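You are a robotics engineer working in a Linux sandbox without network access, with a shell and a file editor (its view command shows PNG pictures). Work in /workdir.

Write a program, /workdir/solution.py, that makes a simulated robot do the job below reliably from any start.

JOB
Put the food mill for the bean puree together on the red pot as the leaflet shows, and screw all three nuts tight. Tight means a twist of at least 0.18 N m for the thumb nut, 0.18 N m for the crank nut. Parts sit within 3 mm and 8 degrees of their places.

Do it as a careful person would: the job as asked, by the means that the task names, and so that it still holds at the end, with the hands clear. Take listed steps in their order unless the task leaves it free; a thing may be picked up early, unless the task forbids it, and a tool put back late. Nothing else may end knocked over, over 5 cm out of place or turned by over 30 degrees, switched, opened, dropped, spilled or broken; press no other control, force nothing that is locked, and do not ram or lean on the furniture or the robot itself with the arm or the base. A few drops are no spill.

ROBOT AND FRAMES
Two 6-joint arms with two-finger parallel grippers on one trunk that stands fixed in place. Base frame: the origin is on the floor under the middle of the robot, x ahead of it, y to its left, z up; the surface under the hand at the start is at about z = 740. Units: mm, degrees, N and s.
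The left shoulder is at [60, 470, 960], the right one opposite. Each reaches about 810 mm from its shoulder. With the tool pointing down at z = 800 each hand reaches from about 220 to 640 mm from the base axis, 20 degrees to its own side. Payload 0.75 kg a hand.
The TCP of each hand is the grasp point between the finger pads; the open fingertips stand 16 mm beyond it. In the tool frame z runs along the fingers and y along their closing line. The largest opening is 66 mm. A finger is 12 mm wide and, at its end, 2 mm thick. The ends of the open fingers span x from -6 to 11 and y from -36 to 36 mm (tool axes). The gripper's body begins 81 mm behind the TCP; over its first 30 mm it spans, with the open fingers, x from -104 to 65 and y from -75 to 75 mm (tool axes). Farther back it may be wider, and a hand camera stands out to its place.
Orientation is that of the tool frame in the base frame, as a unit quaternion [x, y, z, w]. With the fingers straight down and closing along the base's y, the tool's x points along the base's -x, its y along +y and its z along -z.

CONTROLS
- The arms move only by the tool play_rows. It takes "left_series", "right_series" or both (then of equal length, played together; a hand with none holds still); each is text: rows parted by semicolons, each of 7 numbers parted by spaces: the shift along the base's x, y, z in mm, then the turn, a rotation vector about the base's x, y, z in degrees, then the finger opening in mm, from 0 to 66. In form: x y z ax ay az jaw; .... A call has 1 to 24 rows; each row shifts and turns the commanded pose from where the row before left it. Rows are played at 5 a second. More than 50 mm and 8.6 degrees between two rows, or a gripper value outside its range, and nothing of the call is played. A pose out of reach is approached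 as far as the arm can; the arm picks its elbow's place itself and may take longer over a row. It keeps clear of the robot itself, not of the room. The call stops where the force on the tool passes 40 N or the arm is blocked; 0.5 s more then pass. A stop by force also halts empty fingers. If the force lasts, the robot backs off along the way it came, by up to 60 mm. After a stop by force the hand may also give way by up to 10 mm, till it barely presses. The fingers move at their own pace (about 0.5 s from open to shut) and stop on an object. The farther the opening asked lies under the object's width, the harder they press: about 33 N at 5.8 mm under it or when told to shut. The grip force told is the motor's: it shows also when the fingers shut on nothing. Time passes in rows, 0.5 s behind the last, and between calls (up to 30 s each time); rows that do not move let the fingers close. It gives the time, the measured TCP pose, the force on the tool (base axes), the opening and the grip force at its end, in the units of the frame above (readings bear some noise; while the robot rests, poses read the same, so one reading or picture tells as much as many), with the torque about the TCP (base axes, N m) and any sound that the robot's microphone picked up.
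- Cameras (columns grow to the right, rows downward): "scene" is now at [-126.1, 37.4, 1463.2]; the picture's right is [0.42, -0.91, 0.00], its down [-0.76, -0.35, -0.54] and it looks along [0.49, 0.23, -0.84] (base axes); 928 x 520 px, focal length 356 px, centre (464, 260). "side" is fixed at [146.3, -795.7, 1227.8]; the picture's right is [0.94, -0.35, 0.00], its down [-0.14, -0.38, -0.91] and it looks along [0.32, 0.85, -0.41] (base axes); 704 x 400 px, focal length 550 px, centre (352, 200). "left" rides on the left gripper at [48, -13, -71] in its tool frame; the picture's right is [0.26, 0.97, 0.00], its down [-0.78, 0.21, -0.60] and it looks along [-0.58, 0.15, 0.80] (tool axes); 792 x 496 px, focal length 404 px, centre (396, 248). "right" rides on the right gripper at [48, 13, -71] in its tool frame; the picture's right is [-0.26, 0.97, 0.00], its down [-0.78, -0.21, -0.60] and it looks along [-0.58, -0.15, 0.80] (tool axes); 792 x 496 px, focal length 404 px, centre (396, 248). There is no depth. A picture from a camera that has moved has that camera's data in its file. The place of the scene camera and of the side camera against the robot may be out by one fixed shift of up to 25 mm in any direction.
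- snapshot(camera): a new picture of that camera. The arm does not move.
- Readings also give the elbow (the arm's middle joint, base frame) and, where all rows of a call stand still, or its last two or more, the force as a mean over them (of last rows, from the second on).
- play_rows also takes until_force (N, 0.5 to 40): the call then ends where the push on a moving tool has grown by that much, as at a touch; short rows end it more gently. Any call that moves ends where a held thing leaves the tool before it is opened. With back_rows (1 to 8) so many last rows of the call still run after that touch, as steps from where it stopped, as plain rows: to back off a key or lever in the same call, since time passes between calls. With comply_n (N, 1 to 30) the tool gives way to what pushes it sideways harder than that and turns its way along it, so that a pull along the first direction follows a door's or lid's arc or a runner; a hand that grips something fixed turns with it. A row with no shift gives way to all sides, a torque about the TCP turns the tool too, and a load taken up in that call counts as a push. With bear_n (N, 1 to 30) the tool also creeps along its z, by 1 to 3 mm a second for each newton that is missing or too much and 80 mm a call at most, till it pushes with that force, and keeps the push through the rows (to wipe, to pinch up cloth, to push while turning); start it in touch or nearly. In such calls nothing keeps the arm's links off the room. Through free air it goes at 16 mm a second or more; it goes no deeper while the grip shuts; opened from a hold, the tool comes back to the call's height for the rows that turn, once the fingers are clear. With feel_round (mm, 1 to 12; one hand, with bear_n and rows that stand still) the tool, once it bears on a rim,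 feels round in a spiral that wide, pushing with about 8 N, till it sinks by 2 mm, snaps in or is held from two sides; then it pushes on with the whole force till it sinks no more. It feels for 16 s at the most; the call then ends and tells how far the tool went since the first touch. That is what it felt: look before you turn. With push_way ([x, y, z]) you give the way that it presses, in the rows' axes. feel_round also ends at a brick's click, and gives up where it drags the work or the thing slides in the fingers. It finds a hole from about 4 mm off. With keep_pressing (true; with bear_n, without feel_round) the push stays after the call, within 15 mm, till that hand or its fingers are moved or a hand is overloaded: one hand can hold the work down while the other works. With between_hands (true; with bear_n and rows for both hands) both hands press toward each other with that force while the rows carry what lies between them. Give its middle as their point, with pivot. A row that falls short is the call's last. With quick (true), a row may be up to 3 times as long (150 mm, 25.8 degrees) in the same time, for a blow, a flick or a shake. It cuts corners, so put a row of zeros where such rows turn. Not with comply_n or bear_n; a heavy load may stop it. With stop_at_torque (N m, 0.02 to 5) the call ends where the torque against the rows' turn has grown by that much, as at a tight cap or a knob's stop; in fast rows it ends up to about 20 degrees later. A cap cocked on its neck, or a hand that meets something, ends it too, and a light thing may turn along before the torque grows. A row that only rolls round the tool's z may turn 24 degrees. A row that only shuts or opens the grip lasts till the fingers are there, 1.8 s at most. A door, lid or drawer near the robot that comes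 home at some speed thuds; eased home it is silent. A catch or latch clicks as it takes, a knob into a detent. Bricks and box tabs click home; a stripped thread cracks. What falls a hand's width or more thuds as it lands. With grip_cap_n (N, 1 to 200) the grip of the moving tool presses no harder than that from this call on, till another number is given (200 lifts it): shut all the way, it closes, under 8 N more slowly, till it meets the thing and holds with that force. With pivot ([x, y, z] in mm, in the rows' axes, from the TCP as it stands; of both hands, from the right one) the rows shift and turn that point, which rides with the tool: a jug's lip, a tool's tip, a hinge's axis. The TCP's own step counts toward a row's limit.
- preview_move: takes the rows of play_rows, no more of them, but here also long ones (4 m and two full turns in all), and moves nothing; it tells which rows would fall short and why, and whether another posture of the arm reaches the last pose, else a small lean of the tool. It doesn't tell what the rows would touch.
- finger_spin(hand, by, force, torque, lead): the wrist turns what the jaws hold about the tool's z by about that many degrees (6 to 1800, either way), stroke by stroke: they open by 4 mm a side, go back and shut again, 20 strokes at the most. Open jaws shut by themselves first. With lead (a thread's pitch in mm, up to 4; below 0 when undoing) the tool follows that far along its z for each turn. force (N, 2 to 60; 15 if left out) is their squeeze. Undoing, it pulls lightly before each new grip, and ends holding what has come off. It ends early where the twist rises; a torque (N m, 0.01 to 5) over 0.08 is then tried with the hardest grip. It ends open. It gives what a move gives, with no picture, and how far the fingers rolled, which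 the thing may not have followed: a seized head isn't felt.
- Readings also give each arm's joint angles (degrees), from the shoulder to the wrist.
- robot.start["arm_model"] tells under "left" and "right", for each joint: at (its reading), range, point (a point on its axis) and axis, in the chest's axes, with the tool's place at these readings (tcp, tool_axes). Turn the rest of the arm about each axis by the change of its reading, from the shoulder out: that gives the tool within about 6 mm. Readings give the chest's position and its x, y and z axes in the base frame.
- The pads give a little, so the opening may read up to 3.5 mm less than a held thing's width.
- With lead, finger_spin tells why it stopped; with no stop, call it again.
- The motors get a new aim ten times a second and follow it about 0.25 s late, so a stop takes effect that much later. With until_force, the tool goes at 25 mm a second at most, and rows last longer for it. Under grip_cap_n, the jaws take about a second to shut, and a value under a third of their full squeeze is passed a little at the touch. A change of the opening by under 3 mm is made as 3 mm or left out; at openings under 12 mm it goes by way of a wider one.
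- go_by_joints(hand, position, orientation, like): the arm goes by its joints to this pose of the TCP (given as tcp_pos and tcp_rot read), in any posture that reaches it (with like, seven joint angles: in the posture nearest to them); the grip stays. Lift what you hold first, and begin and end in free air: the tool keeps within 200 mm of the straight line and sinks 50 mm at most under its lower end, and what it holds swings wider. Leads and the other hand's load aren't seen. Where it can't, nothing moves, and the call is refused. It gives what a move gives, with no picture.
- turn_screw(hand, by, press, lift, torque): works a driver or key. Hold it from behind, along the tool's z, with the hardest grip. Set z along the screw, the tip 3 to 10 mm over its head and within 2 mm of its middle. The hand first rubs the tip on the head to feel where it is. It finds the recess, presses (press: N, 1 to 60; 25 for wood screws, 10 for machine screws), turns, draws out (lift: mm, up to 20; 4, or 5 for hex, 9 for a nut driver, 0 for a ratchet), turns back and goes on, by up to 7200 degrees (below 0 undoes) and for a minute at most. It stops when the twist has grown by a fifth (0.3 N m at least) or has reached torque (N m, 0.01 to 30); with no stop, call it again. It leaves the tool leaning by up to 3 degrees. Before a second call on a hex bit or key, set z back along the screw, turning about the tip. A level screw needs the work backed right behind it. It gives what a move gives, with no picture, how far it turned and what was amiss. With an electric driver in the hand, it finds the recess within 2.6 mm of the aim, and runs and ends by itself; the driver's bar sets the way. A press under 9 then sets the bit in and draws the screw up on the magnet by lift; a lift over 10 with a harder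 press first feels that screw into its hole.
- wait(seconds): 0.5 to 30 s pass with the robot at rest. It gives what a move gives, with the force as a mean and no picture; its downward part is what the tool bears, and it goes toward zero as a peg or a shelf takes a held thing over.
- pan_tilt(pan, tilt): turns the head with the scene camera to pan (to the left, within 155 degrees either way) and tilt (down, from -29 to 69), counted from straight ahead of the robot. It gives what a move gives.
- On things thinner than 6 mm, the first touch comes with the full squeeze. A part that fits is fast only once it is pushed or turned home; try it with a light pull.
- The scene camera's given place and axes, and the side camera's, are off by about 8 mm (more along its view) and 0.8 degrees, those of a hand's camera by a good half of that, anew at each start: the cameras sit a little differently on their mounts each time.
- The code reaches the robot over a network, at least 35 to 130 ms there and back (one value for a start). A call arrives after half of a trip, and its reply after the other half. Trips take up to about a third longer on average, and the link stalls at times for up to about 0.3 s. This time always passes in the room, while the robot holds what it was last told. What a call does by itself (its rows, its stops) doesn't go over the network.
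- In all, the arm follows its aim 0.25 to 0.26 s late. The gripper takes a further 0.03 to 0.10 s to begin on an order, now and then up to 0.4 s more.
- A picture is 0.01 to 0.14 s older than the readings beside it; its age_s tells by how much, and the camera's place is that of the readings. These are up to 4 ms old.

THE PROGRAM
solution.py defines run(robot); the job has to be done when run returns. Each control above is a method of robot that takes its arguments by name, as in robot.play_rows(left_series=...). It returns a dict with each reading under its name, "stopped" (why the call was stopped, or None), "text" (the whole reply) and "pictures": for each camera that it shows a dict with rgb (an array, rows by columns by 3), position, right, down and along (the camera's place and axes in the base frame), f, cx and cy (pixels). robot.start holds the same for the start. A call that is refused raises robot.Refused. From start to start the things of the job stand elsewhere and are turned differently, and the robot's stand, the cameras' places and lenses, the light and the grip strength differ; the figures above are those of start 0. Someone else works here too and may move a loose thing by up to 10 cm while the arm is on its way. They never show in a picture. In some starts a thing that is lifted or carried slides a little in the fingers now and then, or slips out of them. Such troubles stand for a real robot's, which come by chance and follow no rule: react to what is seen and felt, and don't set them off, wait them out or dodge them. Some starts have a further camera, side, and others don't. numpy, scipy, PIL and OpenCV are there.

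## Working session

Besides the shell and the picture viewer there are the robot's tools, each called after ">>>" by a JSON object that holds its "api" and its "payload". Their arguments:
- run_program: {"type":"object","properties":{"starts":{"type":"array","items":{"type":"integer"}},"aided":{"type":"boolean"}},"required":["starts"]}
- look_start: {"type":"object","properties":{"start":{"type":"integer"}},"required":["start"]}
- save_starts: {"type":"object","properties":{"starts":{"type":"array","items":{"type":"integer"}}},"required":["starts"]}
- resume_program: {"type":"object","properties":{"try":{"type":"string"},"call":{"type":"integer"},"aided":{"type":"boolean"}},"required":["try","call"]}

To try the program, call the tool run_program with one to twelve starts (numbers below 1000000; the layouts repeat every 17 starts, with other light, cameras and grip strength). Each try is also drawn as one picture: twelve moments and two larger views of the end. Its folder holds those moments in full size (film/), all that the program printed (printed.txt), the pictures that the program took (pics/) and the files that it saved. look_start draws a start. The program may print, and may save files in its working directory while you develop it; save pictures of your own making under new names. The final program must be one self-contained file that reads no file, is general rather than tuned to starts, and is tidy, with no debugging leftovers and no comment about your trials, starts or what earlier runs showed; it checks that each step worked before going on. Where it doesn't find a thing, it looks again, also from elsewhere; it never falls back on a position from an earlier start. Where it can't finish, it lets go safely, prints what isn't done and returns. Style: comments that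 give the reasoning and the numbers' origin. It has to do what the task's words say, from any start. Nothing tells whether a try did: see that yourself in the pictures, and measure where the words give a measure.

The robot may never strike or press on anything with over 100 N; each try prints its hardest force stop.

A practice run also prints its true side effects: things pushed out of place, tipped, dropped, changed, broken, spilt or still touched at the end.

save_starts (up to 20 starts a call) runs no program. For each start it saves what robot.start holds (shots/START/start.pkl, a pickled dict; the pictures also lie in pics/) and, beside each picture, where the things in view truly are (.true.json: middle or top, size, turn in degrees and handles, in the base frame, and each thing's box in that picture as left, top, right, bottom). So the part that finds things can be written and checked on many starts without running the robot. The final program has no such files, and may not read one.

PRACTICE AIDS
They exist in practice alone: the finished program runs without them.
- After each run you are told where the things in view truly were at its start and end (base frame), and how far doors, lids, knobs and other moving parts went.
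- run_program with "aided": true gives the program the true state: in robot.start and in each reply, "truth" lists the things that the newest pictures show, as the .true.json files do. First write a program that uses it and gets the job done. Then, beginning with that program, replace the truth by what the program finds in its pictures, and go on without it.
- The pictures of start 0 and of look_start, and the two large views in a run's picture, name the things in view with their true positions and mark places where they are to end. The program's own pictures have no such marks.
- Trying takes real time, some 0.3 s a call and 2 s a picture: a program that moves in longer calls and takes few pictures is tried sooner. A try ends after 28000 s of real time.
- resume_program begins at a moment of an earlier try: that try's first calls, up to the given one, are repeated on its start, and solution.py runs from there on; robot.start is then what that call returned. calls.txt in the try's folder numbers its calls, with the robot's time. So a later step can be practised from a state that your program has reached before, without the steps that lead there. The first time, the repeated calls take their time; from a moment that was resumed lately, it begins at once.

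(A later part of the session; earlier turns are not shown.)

```bash
cd /workdir && cat src/a_geometry.py src/c_parts.py src/e_world.py
```

```text
import copy
import functools

import cv2
import numpy as np

RAD = np.pi / 180
UP = np.array([0., 0., 1.])


# ----------------------------------------------------------------------------------------
# Geometry. Poses are 4x4 matrices in mm; a small change of pose is a 6-vector (mm, degrees).
# ----------------------------------------------------------------------------------------

def norm(v):
    return float(np.linalg.norm(v))


def wrap(angle, period=360.):
    return (angle + period / 2) % period - period / 2


def bearing(v):
    return float(np.degrees(np.arctan2(v[1], v[0])))


def heading(angle):
    return np.array([np.cos(angle * RAD), np.sin(angle * RAD), 0.])


def circle(radius, z, count=8):
    return np.array([radius * heading(360 * i / count) + z * UP for i in range(count)])


def ramp(value, zero_at, one_at):
    return np.clip((value - zero_at) / (one_at - zero_at), 0, 1)


def pose(place=(0, 0, 0), turn=(0, 0, 0)):
    """The pose at `place`, turned by the rotation vector `turn`."""
    T = np.eye(4)
    T[:3, :3] = cv2.Rodrigues(np.asarray(turn, float) * RAD)[0]
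    T[:3, 3] = place
    return T


def upright(place, yaw=0.):
    return pose(place, (0, 0, yaw))


def inv(T):
    out = np.eye(4)
    out[:3, :3] = T[:3, :3].T
    out[:3, 3] = -T[:3, :3].T @ T[:3, 3]
    return out


def rotvec(R):
    """Rotation vector of a rotation matrix, exact also for tiny angles."""
    axis = np.array([R[2, 1] - R[1, 2], R[0, 2] - R[2, 0], R[1, 0] - R[0, 1]]) / 2
    sine, cosine = norm(axis), (np.trace(R) - 1) / 2
    if cosine < -0.9:
        return cv2.Rodrigues(np.ascontiguousarray(R))[0].ravel() / RAD
    return axis / max(sine, 1e-12) * np.arctan2(sine, cosine) / RAD


def nudged(T, change):
    """T after a change given in its own axes."""
    return T @ pose(change[:3], change[3:])


def change_between(A, B):
    """The change, in A's axes, that leads from A to B."""
    D = inv(A) @ B
    return np.r_[D[:3, 3], rotvec(D[:3, :3])]


def blend(A, B, share):
    return nudged(A, share * change_between(A, B))


def shifted(T, shift):
    """T moved along the base's axes."""
    return pose(shift) @ T


def carried(T, points):
    return np.asarray(points, float) @ T[:3, :3].T + T[:3, 3]


def yaw_of(T):
    return bearing(T[:3, 0])


def righted(T):
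    return upright(T[:3, 3], yaw_of(T))


def lean_of(T):
    return float(np.degrees(np.arccos(np.clip(T[2, 2], -1, 1))))


def from_quaternion(place, q):
    q = np.asarray(q, float)
    sine = max(norm(q[:3]), 1e-12)
    return pose(place, q[:3] / sine * 2 * np.arctan2(sine, q[3]) / RAD)


# ----------------------------------------------------------------------------------------
# The parts. All sizes were measured by fitting these models to pictures from many sides.
# ----------------------------------------------------------------------------------------

class Part:
    """`bodies` are upright rings (x, y, inner radius, outer radius, top) that enclose it.
    `period` is the turn after which it looks the same, 0 if it is round."""

    def __init__(self, name, shape, bodies, period=0, grips=()):
        self.name, self.shape, self.period, self.grips = name, shape, period, grips
        self.bodies = np.array(bodies, float)
        self.height = self.bodies[:, 4].max()


class Grip:
    """The fingertips reach down to `place` on the part and find it `width` thick. They close
    at the angle `yaw` to the part's y axis, or at any angle if that is None."""

    def __init__(self, place, width, yaw=None, spare=12, on_axis=False, for_fitting=True):
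        self.place, self.width, self.spare = np.array(place, float), width, spare
        self.yaws = range(0, 360, 15) if yaw is None else (yaw, yaw + 180)
        self.pad, self.for_fitting = PAD * (not on_axis, 1, 1), for_fitting
        self.opening = width + 2 * spare

    def agrees(self, width):
        """Whether the shut fingers read this grip's width; the pads give by up to 3.5 mm."""
        return self.width - 4.5 < width < self.width + 3.5


def pot_shape():
    shape = Shape(7.).turned([(0, 0), (84, 0), (95, 11), (94.8, 84), (92.3, 85), (90, 85),
                              (89, 5), (0, 5)], rings=(4,), walls=(2,)).ring(94, 84.2, rounded=.8)
    shape.spacing = 4.
    for y in (1, -1):
        shape.line((-16, y * 118, 70.3), (16, y * 118, 70.3), rounded=5)
        for x in (1, -1):
            shape.line((x * 27.3, y * 97, 69), (x * 24.3, y * 112, 70.3), rounded=5)
    return shape


def bowl_shape():
    shape = Shape(7.).turned([(51.8, 2.8), (61.2, 2.8), (85.4, 60.9), (93.7, 60.9), (93.7, 77.5),
                              (96, 77.5), (96, 58.3), (87.3, 58.3), (64, 0)],
                             rings=(0, 1, 2, 4, 5, 6), walls=(5, 7))
    shape.spacing = 4.
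    for x in (1, -1):
        shape.block(*sorted((x * 98, x * 147)), 11.2, 64.7, 76.2)
        for z in (75.5, 65.4):
            shape.line((x * 146.1, -10, z), (x * 146.1, 10, z), rounded=1.7)
            for y in (10.5, -10.5):
                shape.line((x * 100, y, z), (x * 145, y, z), rounded=1.7)
        shape.turned([(3.1, 77.2), (3.1, 99.3), (2.4, 100), (0, 100)], rings=(2,), walls=(0,),
                     x=x * STUD)
    return shape


def sieve_shape():
    return Shape(4.).turned([(59.5, 0), (59.5, 3.2), (5.9, 3.2), (5.9, 18), (4.7, 19), (0, 19)],
                            rings=(1, 4), walls=(2,))


def paddle_shape():
    """A blade that winds up by 22 mm, a hub, a round shaft, a square and a thread."""
    shape, share = Shape(4.), np.linspace(0, 1, 70)
    blade = np.array([heading(1 + 333 * s) for s in share])
    rise = np.outer(1 + 21.9 * share, UP)
    shape.curve(56.2 * blade + rise)
    for end in (0, -1):
        shape.line(18 * blade[end] + rise[end], 54 * blade[end] + rise[end])
    shape.spacing = 3.
    shape.turned([(0, 0), (58, 0)])
    shape.turned([(14.5, 2), (14.5, 20), (14.5, 27.9), (13.3, 29.1), (6.3, 29.1), (6.3, 81.9),
                  (4.5, 81.9), (4.5, 90), (3.1, 90), (3.1, 103.4), (2.3, 104.1), (0, 104.1)],
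                 rings=(5, 10), walls=(1, 4, 8)).ring(13.3, 27.9, rounded=1.2)
    for x, y in ((4.5, 4.5), (4.5, -4.5), (-4.5, 4.5), (-4.5, -4.5)):
        shape.line((x, y, 83), (x, y, 89))
    return shape.frame(-4.5, 4.5, 4.5, 90)


def bush_shape():
    return Shape(2.5).turned([(12.15, 0), (12.15, 41), (6.95, 41), (6.95, 0)], rings=(0, 1, 2),
                             walls=(0,))


def with_bar(shape, z):
    """The shape, with the bridge bar added at the height z."""
    shape.frame(-127.1, 127.1, 13.2, z + 10).block(-127, 127, 13.2, z, z + 10)
    return shape.ring(7, z + 10).ring(3.65, z + 10, STUD).ring(3.65, z + 10, -STUD)


def crank_shape():
    shape = Shape(3.).frame(-14.1, 80.1, 12.1, 8.6).block(-14.1, 80.1, 12.1, 0, 8.6)
    shape.turned([(7.3, 8.6), (11.7, 16), (13.1, 38), (8, 46), (0, 46)], rings=(3,),
                 walls=(0, 1), x=KNOB).ring(6.2, 38, KNOB, rounded=6.9)
    shape.spacing = 2.
    return shape.frame(-4.85, 4.85, 4.85, 8.6)


def nut_shape(radius, height):
    """A cylinder with a rounded top. Its thin ribs widen it, but not at its lower edge."""
    return Shape(2.).turned([(0, 0), (radius, 0), (radius + .7, height - 4), (radius - 2.1, height),
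                             (0, height)], rings=(1,), walls=(1,)).ring(radius - 3, height - 3,
                                                                        rounded=3)


def leaflet_shape():
    """A board that leans back."""
    shape, corners = Shape(14.), [(-211, -92, 0), (211, -92, 0), (211, 65, 257), (-211, 65, 257)]
    for i in range(4):
        shape.line(corners[i - 1], corners[i])
    return shape


def finger_shape(opening):
    """The sharp edges of both fingers near their tips, in the tool's frame."""
    shape = Shape(2.)
    for side in (1, -1):
        front, back, inner, outer, shoulder = (
            np.array([x, side * (y + opening / 2), z]) for x, y, z in (
                (7.8, 0, 16.2), (-1.8, 0, 16.2), (-17.2, 4.3, -26.6), (7.8, 2.5, 16.2),
                (13.5, 14.3, -11.3)))
        shape.curve(np.linspace(front, back, 8)[1:-1])
        shape.curve(np.linspace(back, inner, 20)[1:]).curve(np.linspace(outer, shoulder, 16)[1:])
    return shape


STUD, KNOB, FINGERTIP = 113.1, 66.8, 16.2
PAD = np.array([1.5, 0, 9])                     # the middle of what the pads hold, tool frame

POT = Part('pot', pot_shape(), [(0, 0, 88, 95, 85), (0, 0, 0, 89, 5)] + [
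    (x, y, 0, 18, 76) for x in (-16, 16) for y in (-107, 107)], 180)
# Pinched by its thin rim, the bowl would lever weak fingers open. So they span from the inside
# of the rim to the end of a handle, and friction bears its weight's moment over 54 mm.
BOWL = Part('mill bowl', bowl_shape(), [(0, 0, 93, 96, 78), (0, 0, 84, 96, 61), (0, 0, 72, 96, 45)]
            + [(s * x, 0, 0, 15, 78) for x in (108, 122, 136) for s in (1, -1)]
            + [(s * STUD, 0, 0, 5, 100) for s in (1, -1)], 180,
            [Grip((x, 0, 65), 54, yaw=90, spare=6) for x in (120.7, -120.7)])
SIEVE = Part('sieve disc', sieve_shape(), [(0, 0, 0, 60, 3), (0, 0, 0, 6, 19)], 0,
             [Grip((0, 0, 5.5), 12)])
PADDLE = Part('paddle', paddle_shape(), [(0, 0, 0, 57, 24), (0, 0, 0, 15, 29), (0, 0, 0, 7, 104)],
              360, [Grip((0, 0, 50), 12.5)])
BUSH = Part('spacer bush', bush_shape(), [(0, 0, 0, 12, 41)], 0, [Grip((0, 0, 19), 24)])
BAR = Part('bridge bar', with_bar(Shape(5.), 0),
           [(x, 0, 0, 16, 10) for x in np.linspace(-116, 116, 13)], 180,
           [Grip((0, 0, 2), 26, yaw=0, spare=8)])
BRIDGED_BOWL = with_bar(bowl_shape(), 78)
CRANK = Part('crank', crank_shape(), [(x, 0, 0, 15, 9) for x in (-3, 15, 33, 51, 69)]
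             + [(KNOB, 0, 0, 13.5, 46)], 360,
             [Grip((28, 0, 2), 24, yaw=0, spare=8), Grip((KNOB, 0, 20), 26, for_fitting=False)])
# The wrist will spin the nuts, so they are gripped right on its axis.
THUMB_NUT = Part('thumb nut', nut_shape(13, 18.5), [(0, 0, 0, 13.5, 19)], 0,
                 [Grip((0, 0, 3.5), 26, on_axis=True)])
CRANK_NUT = Part('crank nut', nut_shape(14, 21.5), [(0, 0, 0, 14.5, 22)], 0,
                 [Grip((0, 0, 4.5), 28, on_axis=True)])
LEAFLET = Part('leaflet', leaflet_shape(), [(x, 30 * step - 92, 0, 30, 49 * step)
                                            for x in np.linspace(-185, 185, 10)
                                            for step in range(1, 6)], 360)

# What can be drawn along without lifting it: the grip, and the angles by which that may be turned
# round the part's axis so that it stays clear of the handles.
HOLDS = {POT: (Grip((0, 92.3, 60), 6, yaw=0), np.r_[30:151:15, 210:331:15]),
         BOWL: (Grip((0, 94.8, 66), 2.3, yaw=0), np.r_[-45:46:15, 135:226:15]),
         CRANK: (Grip((KNOB, 0, 24), 26, yaw=0), [0])}

# Heights of the undersides above the table once the mill is together: the bowl's step lies on
# the pot's rim, and each further part on the one before.
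BOWL_SEAT = 85 - 58.3
SEAT = {BOWL: BOWL_SEAT, SIEVE: BOWL_SEAT + 2.8, PADDLE: BOWL_SEAT + 6, BUSH: BOWL_SEAT + 35.8,
        BAR: BOWL_SEAT + 78, THUMB_NUT: BOWL_SEAT + 88, CRANK: BOWL_SEAT + 88.8,
        CRANK_NUT: BOWL_SEAT + 97.6}


# ----------------------------------------------------------------------------------------
# Where things are and how the robot is really built: one least-squares problem over all fits.
# ----------------------------------------------------------------------------------------

class Chain:
    """The joints of one arm: waist, shoulder, elbow, forearm roll, wrist pitch, wrist roll.
    With all at zero the arm points straight up. Lengths come from the robot's arm_model."""

    def __init__(self, start, hand):
        model = start['arm_model'][hand]
        used = [i for i, (low, high) in enumerate(model['range']) if high > low]
        points = np.array(model['point'], float)[used]
        self.limits = np.array(model['range'], float)[used]
        self.shoulder = points[1] + np.rint(start['chest position'])
        self.sense = float(np.sign(model['axis'][0][2]))       # the left arm is a mirror image
        self.upper, self.fore = norm(points[2] - points[1]), norm(points[4] - points[2])
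        self.hand = norm(model['tcp'] - points[4])
        # The elbow stands to the front of the upper arm's line by this angle.
        self.crook = np.arccos((points[2] - points[1])[2] / self.upper) / RAD
        forward = heading(self.sense * model['at'][0]) @ (points[2] - points[1])
        self.crook = np.sign(forward) * self.crook - model['at'][1]

    def frames(self, q):
        """The pose of each joint's link, and last that of the tool."""
        s, T, out = self.sense, pose(self.shoulder), []
        elbow = self.upper * np.array([np.sin(self.crook * RAD), 0, np.cos(self.crook * RAD)])
        for place, turn in (((0, 0, 0), (0, 0, s * q[0])), ((0, 0, 0), (0, q[1], 0)),
                            (elbow, (0, q[2], 0)), ((0, 0, self.fore), (0, 0, s * q[3])),
                            ((0, 0, 0), (0, q[4], 0)), ((0, 0, self.hand), (0, 0, s * q[5]))):
            T = T @ pose(place, turn)
            out.append(T)
        return out

    def tool(self, q):
        return self.frames(q)[-1]

    def axes(self, q):
        """Direction of each joint's axis, and a point on it."""
        F = self.frames(q)
        return (np.array([f[:3, 1] if i in (1, 2, 4) else self.sense * f[:3, 2]
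                          for i, f in enumerate(F)]), np.array([f[:3, 3] for f in F]))

    def stretch(self, T):
        """Distance from the shoulder to the wrist when the tool is at T."""
        return norm(T[:3, 3] - self.hand * T[:3, 2] - self.shoulder)

    def joints(self, T):
        """The joint angles (elbow up, wrist bent down) for tool pose T, or for the nearest."""
        wrist = T[:3, 3] - self.hand * T[:3, 2] - self.shoulder
        a, b, waist = self.upper, self.fore, bearing(wrist)
        bend = np.arccos(np.clip((wrist @ wrist - a * a - b * b) / (2 * a * b), -1, 1))
        rise = np.arctan2(norm(wrist[:2]), wrist[2]) - np.arctan2(b * np.sin(bend),
                                                                  a + b * np.cos(bend))
        M = (inv(upright((0, 0, 0), waist) @ pose(turn=(0, (rise + bend) / RAD, 0))) @ T)
        return np.array([self.sense * waist, rise / RAD - self.crook, bend / RAD + self.crook,
                         self.sense * bearing(M[:2, 2]), np.arccos(np.clip(M[2, 2], -1, 1)) / RAD,
                         self.sense * bearing((-M[2, 0], M[2, 1]))])

    def levers(self, q):
        """How far elbow, wrist and TCP stand out beyond the joint before them, in metres."""
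        F = self.frames(q)
        return np.diff([F[0][:3, 0] @ F[i][:3, 3] for i in (1, 2, 4, 5)]) / 1000

    def weight(self, q):
        """Gravity's torque on shoulder, elbow and wrist pitch, each about 1 at full stretch."""
        upper, fore, hand = self.levers(q)
        return np.array([0, 1.8 * upper + 1.3 * fore + 0.4 * hand, 2.8 * fore + 0.8 * hand, 0,
                         5 * hand, 0])


class Thing:
    """A part on the table, on other parts or in a hand, with the fits since it last moved."""

    def __init__(self, part, hand=None, rise=None):
        """`rise` is the height of its underside above the table, if that is known."""
        self.part, self.hand, self.rise = part, hand, rise
        self.shape = part and part.shape
        self.T = self.prior = self.firmness = self.fits = None
        # Its covariance if the robot's unknowns were known, and how it follows them.
        self.covariance = self.follows = None

    @property
    def place(self):
        return self.T[:3, 3].copy()


class World:
    """The unknowns are the table's height, each camera's place on its mount, each arm's joint
    zeros, sag and stand, and the pose of every Thing."""

    MOUNT, ZERO, SAG, STAND = slice(0, 6), slice(6, 12), slice(12, 18), slice(18, 24)
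    # Priors, from the errors that the robot's description gives for cameras and readings.
    ARM_SIGMA = ([3, 3, 6, .5, .5, .5] + [1, 1, 1, 2, 2, 2.5] + [1e-3, .2, .2, 1e-3, .2, 1e-3]
                 + [2, 2, 1, .15, .15, 1e-3])
    HEAD_SIGMA = [15, 15, 15, .8, .8, .8] + [1e-3] * 18
    JITTER = np.array([.15, .15, .15, .04, .04, .04])          # of one picture's camera pose

    def __init__(self, start):
        self.chains = {hand: Chain(start, hand) for hand in ('left', 'right')}
        self.mounts = {}
        for hand in self.chains:
            tool = from_quaternion(start[hand + '_tcp_pos'], start[hand + '_tcp_rot'])
            self.mounts[hand] = inv(tool) @ View(hand, start['pictures'][hand]).given
        self.first = {'left': 1, 'right': 25, 'scene': 49}
        sigma = np.array([4.] + 2 * self.ARM_SIGMA + self.HEAD_SIGMA)
        self.values, self.covariance = np.zeros(len(sigma)), np.diag(sigma ** 2)
        # The normal equations of the priors and of the forgotten fits.
        self.firmness, self.pull = np.diag(sigma ** -2), np.zeros(len(sigma))
        self.things = []

    @property
    def table(self):
        return 740. + self.values[0]

    def errors(self, camera):
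        return self.values[self.first[camera]:self.first[camera] + 24]

    def true_joints(self, hand, q):
        errors = self.errors(hand)
        return q + errors[self.ZERO] + errors[self.SAG] * self.chains[hand].weight(q)

    def stand(self, hand):
        base = pose(self.chains[hand].shoulder)
        return nudged(base, self.errors(hand)[self.STAND]) @ inv(base)

    def tool(self, hand, q):
        """Where the tool truly is when the joints read q."""
        return self.stand(hand) @ self.chains[hand].tool(self.true_joints(hand, q))

    def joints_for(self, hand, T):
        """What the joints read when the tool truly is at T."""
        true = self.chains[hand].joints(inv(self.stand(hand)) @ T)
        return 2 * true - self.true_joints(hand, true)

    def mount(self, hand):
        return nudged(self.mounts[hand], self.errors(hand)[self.MOUNT])

    def eye(self, view):
        """Where the camera truly was."""
        if view.joints is None:
            return nudged(view.given, self.errors('scene')[self.MOUNT])
        return self.tool(view.camera, view.joints) @ self.mount(view.camera)

    def seen_from(self, view, thing):
        """The thing's pose in the camera's frame."""
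        return inv(self.mount(view.camera) if thing.hand else self.eye(view)) @ thing.T

    def assume(self, thing, T, sigma):
        """Start afresh with the thing at T in the base frame; `sigma` tells how sure that is
        along the part's own axes. In a hand, both go by the tool's axes, and the part pivots
        between the pads."""
        if thing in self.things:
            self.forget(thing)
        if thing.rise is not None:
            T = shifted(T, UP * (self.table + thing.rise - T[2, 3]))
        spread = np.diag(np.array(sigma, float))
        if thing.hand:
            R, lever = T[:3, :3].T, T[:3, 3] - PAD
            spread = np.block([[R, R @ np.cross(np.eye(3), lever).T * RAD], [0 * R, R]]) @ spread
        thing.T, thing.prior, thing.fits = T, T, []
        thing.firmness = np.linalg.inv(spread @ spread.T)
        self.things.append(thing)
        self.condense(thing)
        return thing

    def suppose(self, thing, T, sigma):
        """The same for a trial, which is not kept."""
        self.things.remove(self.assume(thing, T, sigma))
        return thing

    def forget(self, thing):
        """Keep just what the thing's fits tell about the robot."""
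        H, g, _ = self.condense(thing)
        self.firmness, self.pull = self.firmness + H, self.pull + g + H @ self.values
        self.things.remove(thing)

    def sensitivity(self, view, thing):
        """The thing's pose in the camera's frame, and how it changes with the robot's unknowns
        and with the camera's own jitter."""
        T = self.seen_from(view, thing)

        def about(axes, points):                # the camera turns: the thing goes the other way
            return np.c_[np.cross(axes, points) * RAD, -axes].T

        def frame_moves(F):
            slide = np.r_[-F[:3, :3], np.zeros((3, 3))]
            return np.c_[slide, about(F[:3, :3].T, F[:3, 3])]

        whole = np.zeros((6, len(self.values)))
        J = whole[:, self.first[view.camera]:]
        J[:, self.MOUNT] = frame_moves(inv(T))
        if view.joints is not None and not thing.hand:
            chain = self.chains[view.camera]
            axes, points = chain.axes(self.true_joints(view.camera, view.joints))
            local = inv(thing.T) @ self.stand(view.camera)
            J[:, self.ZERO] = about(axes @ local[:3, :3].T, carried(local, points))
            J[:, self.SAG] = J[:, self.ZERO] * chain.weight(view.joints)
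            J[:, self.STAND] = frame_moves(local @ pose(chain.shoulder))
        return T, whole, J[:, self.MOUNT] * self.JITTER * (0.5 if thing.hand else 1)

    def expect(self, view, thing):
        """The pose in which the picture should show the thing, and its covariance."""
        T, J, jitter = self.sensitivity(view, thing)
        J = J + thing.follows
        return T, J @ self.covariance @ J.T + thing.covariance + jitter @ jitter.T

    def condense(self, thing, fresh=None):
        """The normal equations that the thing gives for the robot's unknowns once its own are
        eliminated, and its own step. A fit that disagrees with the others counts less."""
        n = len(self.values)
        H, g, firm = np.zeros((n + 6, n + 6)), np.zeros(n + 6), thing.firmness.copy()
        if thing.rise is not None:
            pair, tie, firm[2, 2] = [0, n + 2], np.array([1, -1]) * firm[2, 2], 0
            H[np.ix_(pair, pair)] += np.array([tie, -tie])
            g[pair] += tie * (thing.T[2, 3] - self.table - thing.rise)
        H[n:, n:] += firm
        g[n:] += firm @ change_between(thing.T, thing.prior)
        for fit in thing.fits:
            T, J, jitter = self.sensitivity(fit, thing)
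            noise = fit.root @ jitter
            white = np.linalg.inv(np.linalg.cholesky(np.eye(6) + noise @ noise.T))
            miss = white @ (fit.wish - fit.root @ change_between(fit.T, T))
            J = white @ fit.root @ np.c_[J, np.eye(6)]
            weight = 1. if fit is fresh else 1 / (1 + miss @ miss / 25)
            H, g = H + weight * J.T @ J, g + weight * J.T @ miss
        thing.covariance = np.linalg.inv(H[n:, n:])
        thing.follows = -thing.covariance @ H[n:, :n]
        step = thing.covariance @ g[n:]
        return H[:n, :n] + H[:n, n:] @ thing.follows, g[:n] - H[:n, n:] @ step, step

    def learn(self, thing, fit):
        """Take in one more fit, by two Gauss-Newton steps."""
        thing.fits.append(fit)
        for fresh in (fit, None):
            Hs, gs, steps = zip(*(self.condense(other, fresh) for other in self.things))
            self.covariance = np.linalg.inv(self.firmness + sum(Hs))
            change = self.covariance @ (self.pull - self.firmness @ self.values + sum(gs))
            self.values += change
            for other, step in zip(self.things, steps):
                other.T = nudged(other.T, step + other.follows @ change)
```

```bash
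cd /workdir && cat src/d_vision.py src/f_arm.py
```

```text
# ----------------------------------------------------------------------------------------
# Pictures, and fitting a model's edges to them.
# ----------------------------------------------------------------------------------------

class View:
    """One picture with what was read when it was taken."""

    def __init__(self, camera, picture, joints=None):
        self.camera, self.joints = camera, joints
        self.rgb = np.asarray(picture['rgb'])
        self.f = float(picture['f'])
        self.centre = np.array([picture['cx'], picture['cy']], float) - 0.5
        self.given = np.eye(4)
        u, _, vt = np.linalg.svd(np.array([picture['right'], picture['down'], picture['along']]).T)
        self.given[:3, :3], self.given[:3, 3] = u @ vt, picture['position']
        self.blocked = np.zeros(self.rgb.shape[:2], np.uint8)
        self.find_slopes()

    def find_slopes(self):
        # On a log scale an edge is about as strong in shadow as in sunlight.
        soft = cv2.GaussianBlur(self.rgb.astype(np.float32), (0, 0), 0.9)
        level = np.log(soft + 0.35 * soft.mean() + 10)
        self.slopes = [cv2.Scharr(level, -1, 1, 0) / 32, cv2.Scharr(level, -1, 0, 1) / 32]

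    def reduced(self, scale):
        """A copy with `scale` times as many pixels each way."""
        view = copy.copy(self)
        view.rgb, view.blocked = (cv2.resize(layer, None, fx=scale, fy=scale,
                                             interpolation=cv2.INTER_AREA)
                                  for layer in (self.rgb, self.blocked))
        view.f, view.centre = self.f * scale, (self.centre + 0.5) * scale - 0.5
        view.find_slopes()
        return view

    def project(self, points):
        return points[..., :2] / np.maximum(points[..., 2:], 1.) * self.f + self.centre

    def block(self, points, margin):
        """Mark the convex hull of these points (camera frame) as covered."""
        hull = cv2.convexHull(np.clip(self.project(points), -2e4, 2e4).astype(np.int32))
        cv2.fillConvexPoly(self.blocked, hull, 1)
        cv2.polylines(self.blocked, [hull], True, 1, 2 * margin + 1)

    def is_open(self, pixels):
        """Which of the pixels lie in the picture and aren't covered."""
        height, width = self.blocked.shape
        u, v = np.rint(pixels[..., 0]).astype(int), np.rint(pixels[..., 1]).astype(int)
        inside = (u >= 2) & (v >= 2) & (u < width - 2) & (v < height - 2)
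        return inside & (self.blocked[v * inside, u * inside] == 0)

    def edge_strength(self, pixels, normals):
        """The colour slope across the lines with these normals; 0 for edges that run otherwise."""
        grid = pixels.astype(np.float32)
        dx, dy = (cv2.remap(s, grid, None, cv2.INTER_LINEAR) for s in self.slopes)
        nx, ny = normals[:, 0, None, None], normals[:, 1, None, None]
        across, along = ((dx * nx + dy * ny) ** 2).sum(2), ((dy * nx - dx * ny) ** 2).sum(2)
        return np.sqrt(across) * (across / (across + along + 1e-9)) ** 3


class Outline:
    """The edge points of a shape at pose T (camera frame) that the picture can show."""

    def __init__(self, view, shape, T, others=()):
        eye = inv(T)[:3, 3]
        points, tangents = shape.edges(eye)
        seen = carried(T, points)
        keep = (seen[:, 2] > 25) & ~shape.hides(points, eye)
        self.possible = int(keep.sum())
        for other, T_other in others:
            back = inv(T_other)
            keep &= ~other.hides(carried(back, seen), back[:3, 3])
        pixels = view.project(seen)
        run = view.project(seen + 0.01 * tangents @ T[:3, :3].T) - pixels
        length = np.linalg.norm(run, axis=1)
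        # An edge that points at the camera shrinks to a dot and tells nothing.
        keep &= view.is_open(pixels) & (length > 0.002 * view.f / np.maximum(seen[:, 2], 1))
        self.keep = keep
        self.points, self.pixels, seen = points[keep], pixels[keep], seen[keep]
        self.normals = run[keep, ::-1] * (1, -1) / length[keep, None]
        # How far each point moves along its normal for a change of T.
        push = np.c_[self.normals, -(self.normals * seen[:, :2]).sum(1) / seen[:, 2]]
        push = (push * view.f / seen[:, 2:]) @ T[:3, :3]
        self.gain = np.c_[push, np.cross(self.points, push) * RAD]

    def __len__(self):
        return len(self.points)

    def profiles(self, view, reach, step):
        """Edge strength along each normal, from -reach to reach pixels."""
        offsets = np.arange(-reach, reach + step / 2, step)
        pixels = self.pixels[:, None] + offsets[:, None] * self.normals[:, None]
        return offsets, view.edge_strength(pixels, self.normals) * view.is_open(pixels)


FAINT_EDGE = 0.03       # log-colour slope per pixel: above the wood's grain and the sensor's


def nearest_edges(view, outline, reach):
    """For each outline point: the offset of the best edge close by, and a weight from 0 to 1."""
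    offsets, strength = outline.profiles(view, reach + 0.5, 0.5)
    left, mid, right = strength[:, :-2], strength[:, 1:-1], strength[:, 2:]
    worth = (mid >= left) * (mid > right) * mid ** 2 / (mid ** 2 + FAINT_EDGE ** 2)
    best = np.argmax(worth * np.sqrt(mid) * np.exp(-2 * (offsets[1:-1] / reach) ** 2), axis=1)
    a, b, c, weight = (x[np.arange(len(best)), best] for x in (left, mid, right, worth))
    fraction = np.clip((a - c) / np.minimum(2 * (a - 2 * b + c), -1e-9), -0.5, 0.5)
    return offsets[1:-1][best] + 0.5 * fraction, weight


def best_change(view, outline, mean, spread):
    """The change of pose that lays the outline on most edges, by annealed sampling from the
    prior (mean, spread). It looks at all points at once, so single wrong edges don't catch it."""
    rng = np.random.default_rng(0)
    gain = outline.gain @ spread
    wobble = np.linalg.norm(gain, axis=1)
    reach = int(np.clip(3 * wobble.max() + 3, 4, 90))
    _, strength = outline.profiles(view, reach, 0.5)
    peaks = strength >= cv2.dilate(strength, np.ones((1, 5), np.uint8))
    worth = (peaks * strength ** 2 / (strength ** 2 + FAINT_EDGE ** 2)).astype(np.float32)
    base, rows = outline.gain @ mean + reach, np.arange(len(outline))
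    draws = rng.standard_normal((1200, 6))
    width = max(float(np.median(wobble)) / 2.5, 1.)
    while True:
        lobe = np.exp(-0.5 * (np.arange(-int(6 * width), int(6 * width) + 1) / (2 * width)) ** 2)
        padded = np.pad(worth, ((0, 0), (len(lobe) // 2,) * 2))
        reward = np.max([w * padded[:, i:i + worth.shape[1]] for i, w in enumerate(lobe)], axis=0)
        for _ in range(2):
            where = np.clip(np.rint(2 * (base + draws @ gain.T)), 0, 4 * reach).astype(int)
            # The prior only breaks ties: three sigma cost what 4 % of the outline bring.
            score = reward[rows, where].mean(1) - 0.004 * (draws ** 2).sum(1)
            elite = draws[np.argsort(-score)[:60]]
            step = (elite[rng.integers(60, size=1140)] - elite[rng.integers(60, size=1140)])
            draws = np.vstack([elite, elite[rng.integers(60, size=1140)]
                               + step * rng.uniform(0.1, 0.8, (1140, 1))])
        if width <= 0.7:
            return mean + spread @ elite[0]
        width = max(width / 1.6, 0.7)


def best_yaw(view, part, T, others):
    """T, turned about the part's axis so that most of the outline lies on edges. This is for
    parts that are round but for a few small features."""
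    def support(yaw):
        outline = Outline(view, part.shape, T @ upright((0, 0, 0), yaw), others)
        if len(outline) < 12:
            return 0.
        offset, weight = nearest_edges(view, outline, 3.)
        # A point that the picture can't show counts as much as one that is hardly borne out.
        return np.sum(weight * np.exp(-0.5 * (offset / 1.5) ** 2) - 0.25)

    return T @ upright((0, 0, 0), max(np.arange(0, part.period, part.period / 120), key=support))


class Fit:
    """A shape fitted to a picture. Near the pose T (camera frame), the edges ask for
    root @ change = wish, each row with unit variance. `support` is the share of the
    outline that lies on an edge, `shown` the share that the picture can show at all."""

    def __init__(self, view, shape, guess, covariance, others=()):
        self.camera, self.joints, self.given = view.camera, view.joints, view.given
        self.T, self.support, self.shown = guess, 0., 0.
        spread = np.linalg.cholesky(covariance + 1e-8 * np.eye(6))
        firmness = np.linalg.inv(spread @ spread.T)
        outline = Outline(view, shape, guess, others)
        if len(outline) < 12:
            return
        self.T = nudged(guess, best_change(view, outline, np.zeros(6), spread))
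        for reach in (4., 3., 2.5, 2.):
            outline = Outline(view, shape, self.T, others)
            if len(outline) < 12:
                return
            offset, weight = nearest_edges(view, outline, reach)
            back, change = change_between(self.T, guess), np.zeros(6)
            # Neighbouring points share the model's errors: they count as 40 at 0.6 px each.
            scale = min(1., 40 / len(outline)) / 0.6 ** 2
            for _ in range(5):
                miss = offset - outline.gain @ change
                trust = scale * weight / (1 + (miss / (0.35 * reach)) ** 2) ** 2
                normal = outline.gain.T @ (trust[:, None] * outline.gain)
                pull = outline.gain.T @ (trust * offset)
                change = np.linalg.solve(normal + firmness, pull + firmness @ back)
            self.T = nudged(self.T, change)
        self.root = np.linalg.cholesky(normal + 1e-7 * np.eye(6)).T
        self.wish = np.linalg.solve(self.root.T, pull - normal @ change)
        self.support = float(np.mean(weight * np.exp(-0.5 * (miss / 1.2) ** 2)))
        self.shown = len(outline) / outline.possible


# ----------------------------------------------------------------------------------------
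# Moving an arm whose joints are soft and have friction.
# ----------------------------------------------------------------------------------------

class Trouble(Exception):
    """A step didn't work; the text says what was seen or felt."""


class Arm:
    """A joint rests anywhere within a dead band round its aim, and that band sags with the
    load. So each aim leads the wanted angle by the sag and by half the band, and the rest is
    corrected from the readings. Only changes of the aim are sent, never the aim itself."""

    # Degrees, from the difference between commanded and read angles.
    SAG = np.array([0, -1.55, -.75, 0, 0, 0])
    BAND, BAND_PER_LOAD = np.array([.2, .05, .45, .12, .12, .25]), np.array([0, .93, 0, 0, 0, 0])
    # Turning a big joint back by less than this is less exact than making up for it elsewhere.
    LEAST_RETURN = np.array([.25, .25, .5, .04, .04, .1])
    # What errors cost: 1 mm sideways as much as 2.5 mm of height, 2 degrees of lean, 0.5 of yaw.
    COST = np.array([1, 1, .4, .5, .5, 2])
    OPEN = 66.

    def __init__(self, robot, world, hand):
        self.robot, self.world, self.hand, self.chain = robot, world, hand, world.chains[hand]
        self.jaw, self.other = self.OPEN, None
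        self.take_over(robot.start)

    def read(self, reply):
        T = from_quaternion(reply[self.hand + '_tcp_pos'], reply[self.hand + '_tcp_rot'])
        self.q, self.width = self.chain.joints(T), reply[self.hand + '_gripper_width']
        self.twist = -float(T[:3, 2] @ reply[self.hand + '_ft_torque'])     # what the hand exerts
        return reply

    def take_over(self, reply):
        """After a call in which the robot chose the aim, assume it is the read pose."""
        self.read(reply)
        self.way = np.zeros(6)
        self.aim = self.q + self.lead(self.q, self.way)
        return reply

    @property
    def tool(self):
        return self.world.tool(self.hand, self.q)

    def band(self, q):
        return self.BAND + self.BAND_PER_LOAD * np.abs(self.chain.weight(q))

    def lead(self, q, way):
        return self.SAG * self.chain.weight(q) + way * self.band(q)

    def play(self, steps, **options):
        rows = ['%.3f %.3f %.3f %.4f %.4f %.4f %.1f' % (*step, self.jaw) for step in steps]
        for first in range(0, len(rows), 24):
            series = {self.hand + '_series': ';'.join(rows[first:first + 24])}
            reply = self.read(self.robot.play_rows(**series, **options))
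            self.other.read(reply)              # it may have been pushed, or have sagged
            if reply['stopped']:
                self.take_over(reply)
                if 'stop_at_torque' in options:
                    break
                raise Trouble('the %s arm was stopped: %s' % (self.hand, reply['stopped']))
        return reply

    def send(self, aims, rest):
        """Go through the aims, in rows no longer than the robot takes."""
        steps, poses = [], [self.chain.tool(aim) for aim in [self.aim, *aims]]
        for A, B in zip(poses, poses[1:]):
            step = np.r_[(B - A)[:3, 3], rotvec((B @ inv(A))[:3, :3])]
            count = int(np.ceil(max(norm(step[:3]) / 48, norm(step[3:]) / 8.4, 1e-6)))
            steps += [step / count] * count
        self.aim = aims[-1]
        self.play(steps + [np.zeros(6)] * rest)

    def follow(self, path, rest, touching=False):
        """Run through the joint angles in `path`, a row each, then stand for `rest` rows.
        Unless the tool may be touching something, the lag is then taken to be the dead band."""
        start, way = self.q, self.way.copy()
        moved, before, aims = np.zeros(6, bool), self.q, []
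        for q in np.clip(path, *(self.chain.limits + (1, -1)).T):
            moving = np.abs(q - before) > 1e-4
            way[moving], moved = np.sign(q - before)[moving], moved | moving
            if before is start:                 # take up the slack before anything moves
                aims.append(np.where(moving, start + self.lead(start, way), self.aim))
            aims.append(np.where(moved, q + self.lead(q, way), self.aim))
            before = q
        self.way = way
        self.send(aims, rest)
        if not touching:
            self.aim = np.where(moved, self.q + self.lead(self.q, way), self.aim)

    def relax(self, sink=0.):
        """Aim at the middle of each dead band, or `sink` mm under it. With no pull on them, the
        joints don't creep when the wrist rolls or the fingers open."""
        q, self.way = self.chain.joints(shifted(self.chain.tool(self.q), -sink * UP)), np.zeros(6)
        self.send([q + self.lead(q, self.way)], 0)

    def swing(self, T, speed=40., rest=3):
        """A long move, with all joints turning evenly: so it neither cuts through the arm's own
        stand nor straightens the wrist or rolls it past its stop. Where the tool would dip on
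        the way, it is raised. `speed` is the most mm in a row."""
        start, goal = self.q, self.world.joints_for(self.hand, T)
        poses = [self.chain.tool(q) for q in np.linspace(start, goal, 9)]
        steps = np.array([change_between(A, B) for A, B in zip(poses, poses[1:])])
        length, angle = (np.linalg.norm(part, axis=1).sum() for part in np.hsplit(steps, 2))
        count = int(np.ceil(max(length / speed, angle / min(8., speed / 4)))) + 2
        # The first and last two rows are shorter, so that a held part isn't jerked.
        pace, path = np.minimum(np.minimum(np.arange(count), np.arange(count)[::-1]) + 1, 3), []
        for share in np.cumsum(pace) / pace.sum():
            q = start + share * (goal - start)
            tool = self.chain.tool(q)
            dip = (poses[0] + share * (poses[-1] - poses[0]) - tool)[2, 3]
            path.append(self.chain.joints(shifted(tool, UP * dip)) if dip > .5 else q)
        self.follow(path, rest)

    def toward(self, T, point):
        """Joint angles that bring `point` (tool frame) to its place under T and spare the
        joints tiny returns."""
        goal = self.world.joints_for(self.hand, T)
        step = goal - self.q
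        axes, points = self.chain.axes(goal)
        tip = carried(self.chain.tool(goal), point)
        J = self.COST[:, None] * np.c_[np.cross(axes, tip - points) * RAD, axes].T
        hold, wanted = np.zeros(6, bool), J @ step
        for _ in range(3):
            hold |= np.abs(step) < np.where(step * self.way > 0, 0.03, self.LEAST_RETURN)
            A = J * ~hold
            start = (goal - self.q) * ~hold
            step = start + np.linalg.solve(A.T @ A + 0.05 * np.eye(6), A.T @ (wanted - A @ start))
        return self.q + step

    def glide(self, T, point=(0, 0, 0), speed=6., rest=3, touching=False):
        """A short, straight move."""
        goal = self.toward(T, point)
        A, B = self.chain.tool(self.q), self.chain.tool(goal)
        change = change_between(A, B)
        count = int(np.ceil(max(norm(change[:3]), 3 * norm(change[3:]), 1e-6) / speed))
        still = np.abs(goal - self.q) < 1e-6
        path = [np.where(still, self.q, self.chain.joints(blend(A, B, (i + 1) / count)))
                for i in range(count)]
        self.follow(path, rest, touching)

    def error(self, T, point=(0, 0, 0)):
        """How far `point` (base axes) and the tool's turn are from their places under T."""
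        tool = self.tool
        return np.r_[carried(tool, point) - carried(T, point), rotvec((tool @ inv(T))[:3, :3])]

    def settle(self, T, point=(0, 0, 0), within=0.3, tries=6):
        """Correct until `point` is within so many mm sideways; height and lean count less."""
        for _ in range(tries):
            error = self.error(T, point)
            if (norm(error[:2]) < within and abs(error[2]) < 1 + 5 * within
                    and norm(error[3:5]) < 0.6 + within and abs(error[5]) < 0.05 + within):
                return True
            self.glide(T, point, speed=3.)
        return False

    def haul(self, T, within):
        """Bring the tool to T against a drag: aim beyond T by as much as it has lagged."""
        beyond = T
        for _ in range(4):
            if norm(self.error(T)[:2]) < within:
                break
            beyond = shifted(beyond, -np.r_[np.clip(self.error(T)[:2], -10, 10), 0])
            self.glide(beyond, speed=3., touching=True)
        self.relax()                            # let the pull go before the fingers do

    @property
    def rolled(self):
        """The last joint's angle about the tool's z, which is clockwise seen from above."""
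        return self.chain.sense * self.q[5]

    def roll(self, to, rate=23.5, **options):
        """Turn the last joint alone, by `rate` degrees a row."""
        angle, axis = to - self.rolled, self.chain.tool(self.aim)[:3, 2]
        count = int(np.ceil(abs(angle) / rate + 1e-6))
        reply = self.play([np.r_[0, 0, 0, axis * angle / count]] * count, **options)
        self.aim[5], self.way[5] = self.q[5], 0
        return reply

    def grip(self, opening, force=200):
        """Set the fingers and tell the opening that they reach."""
        self.jaw = float(np.clip(opening, 0, self.OPEN))
        self.play([np.zeros(6)], grip_cap_n=force)
        return self.width

    def look(self):
        picture = self.robot.snapshot(camera=self.hand)['pictures'][self.hand]
        return View(self.hand, picture, self.q)
```

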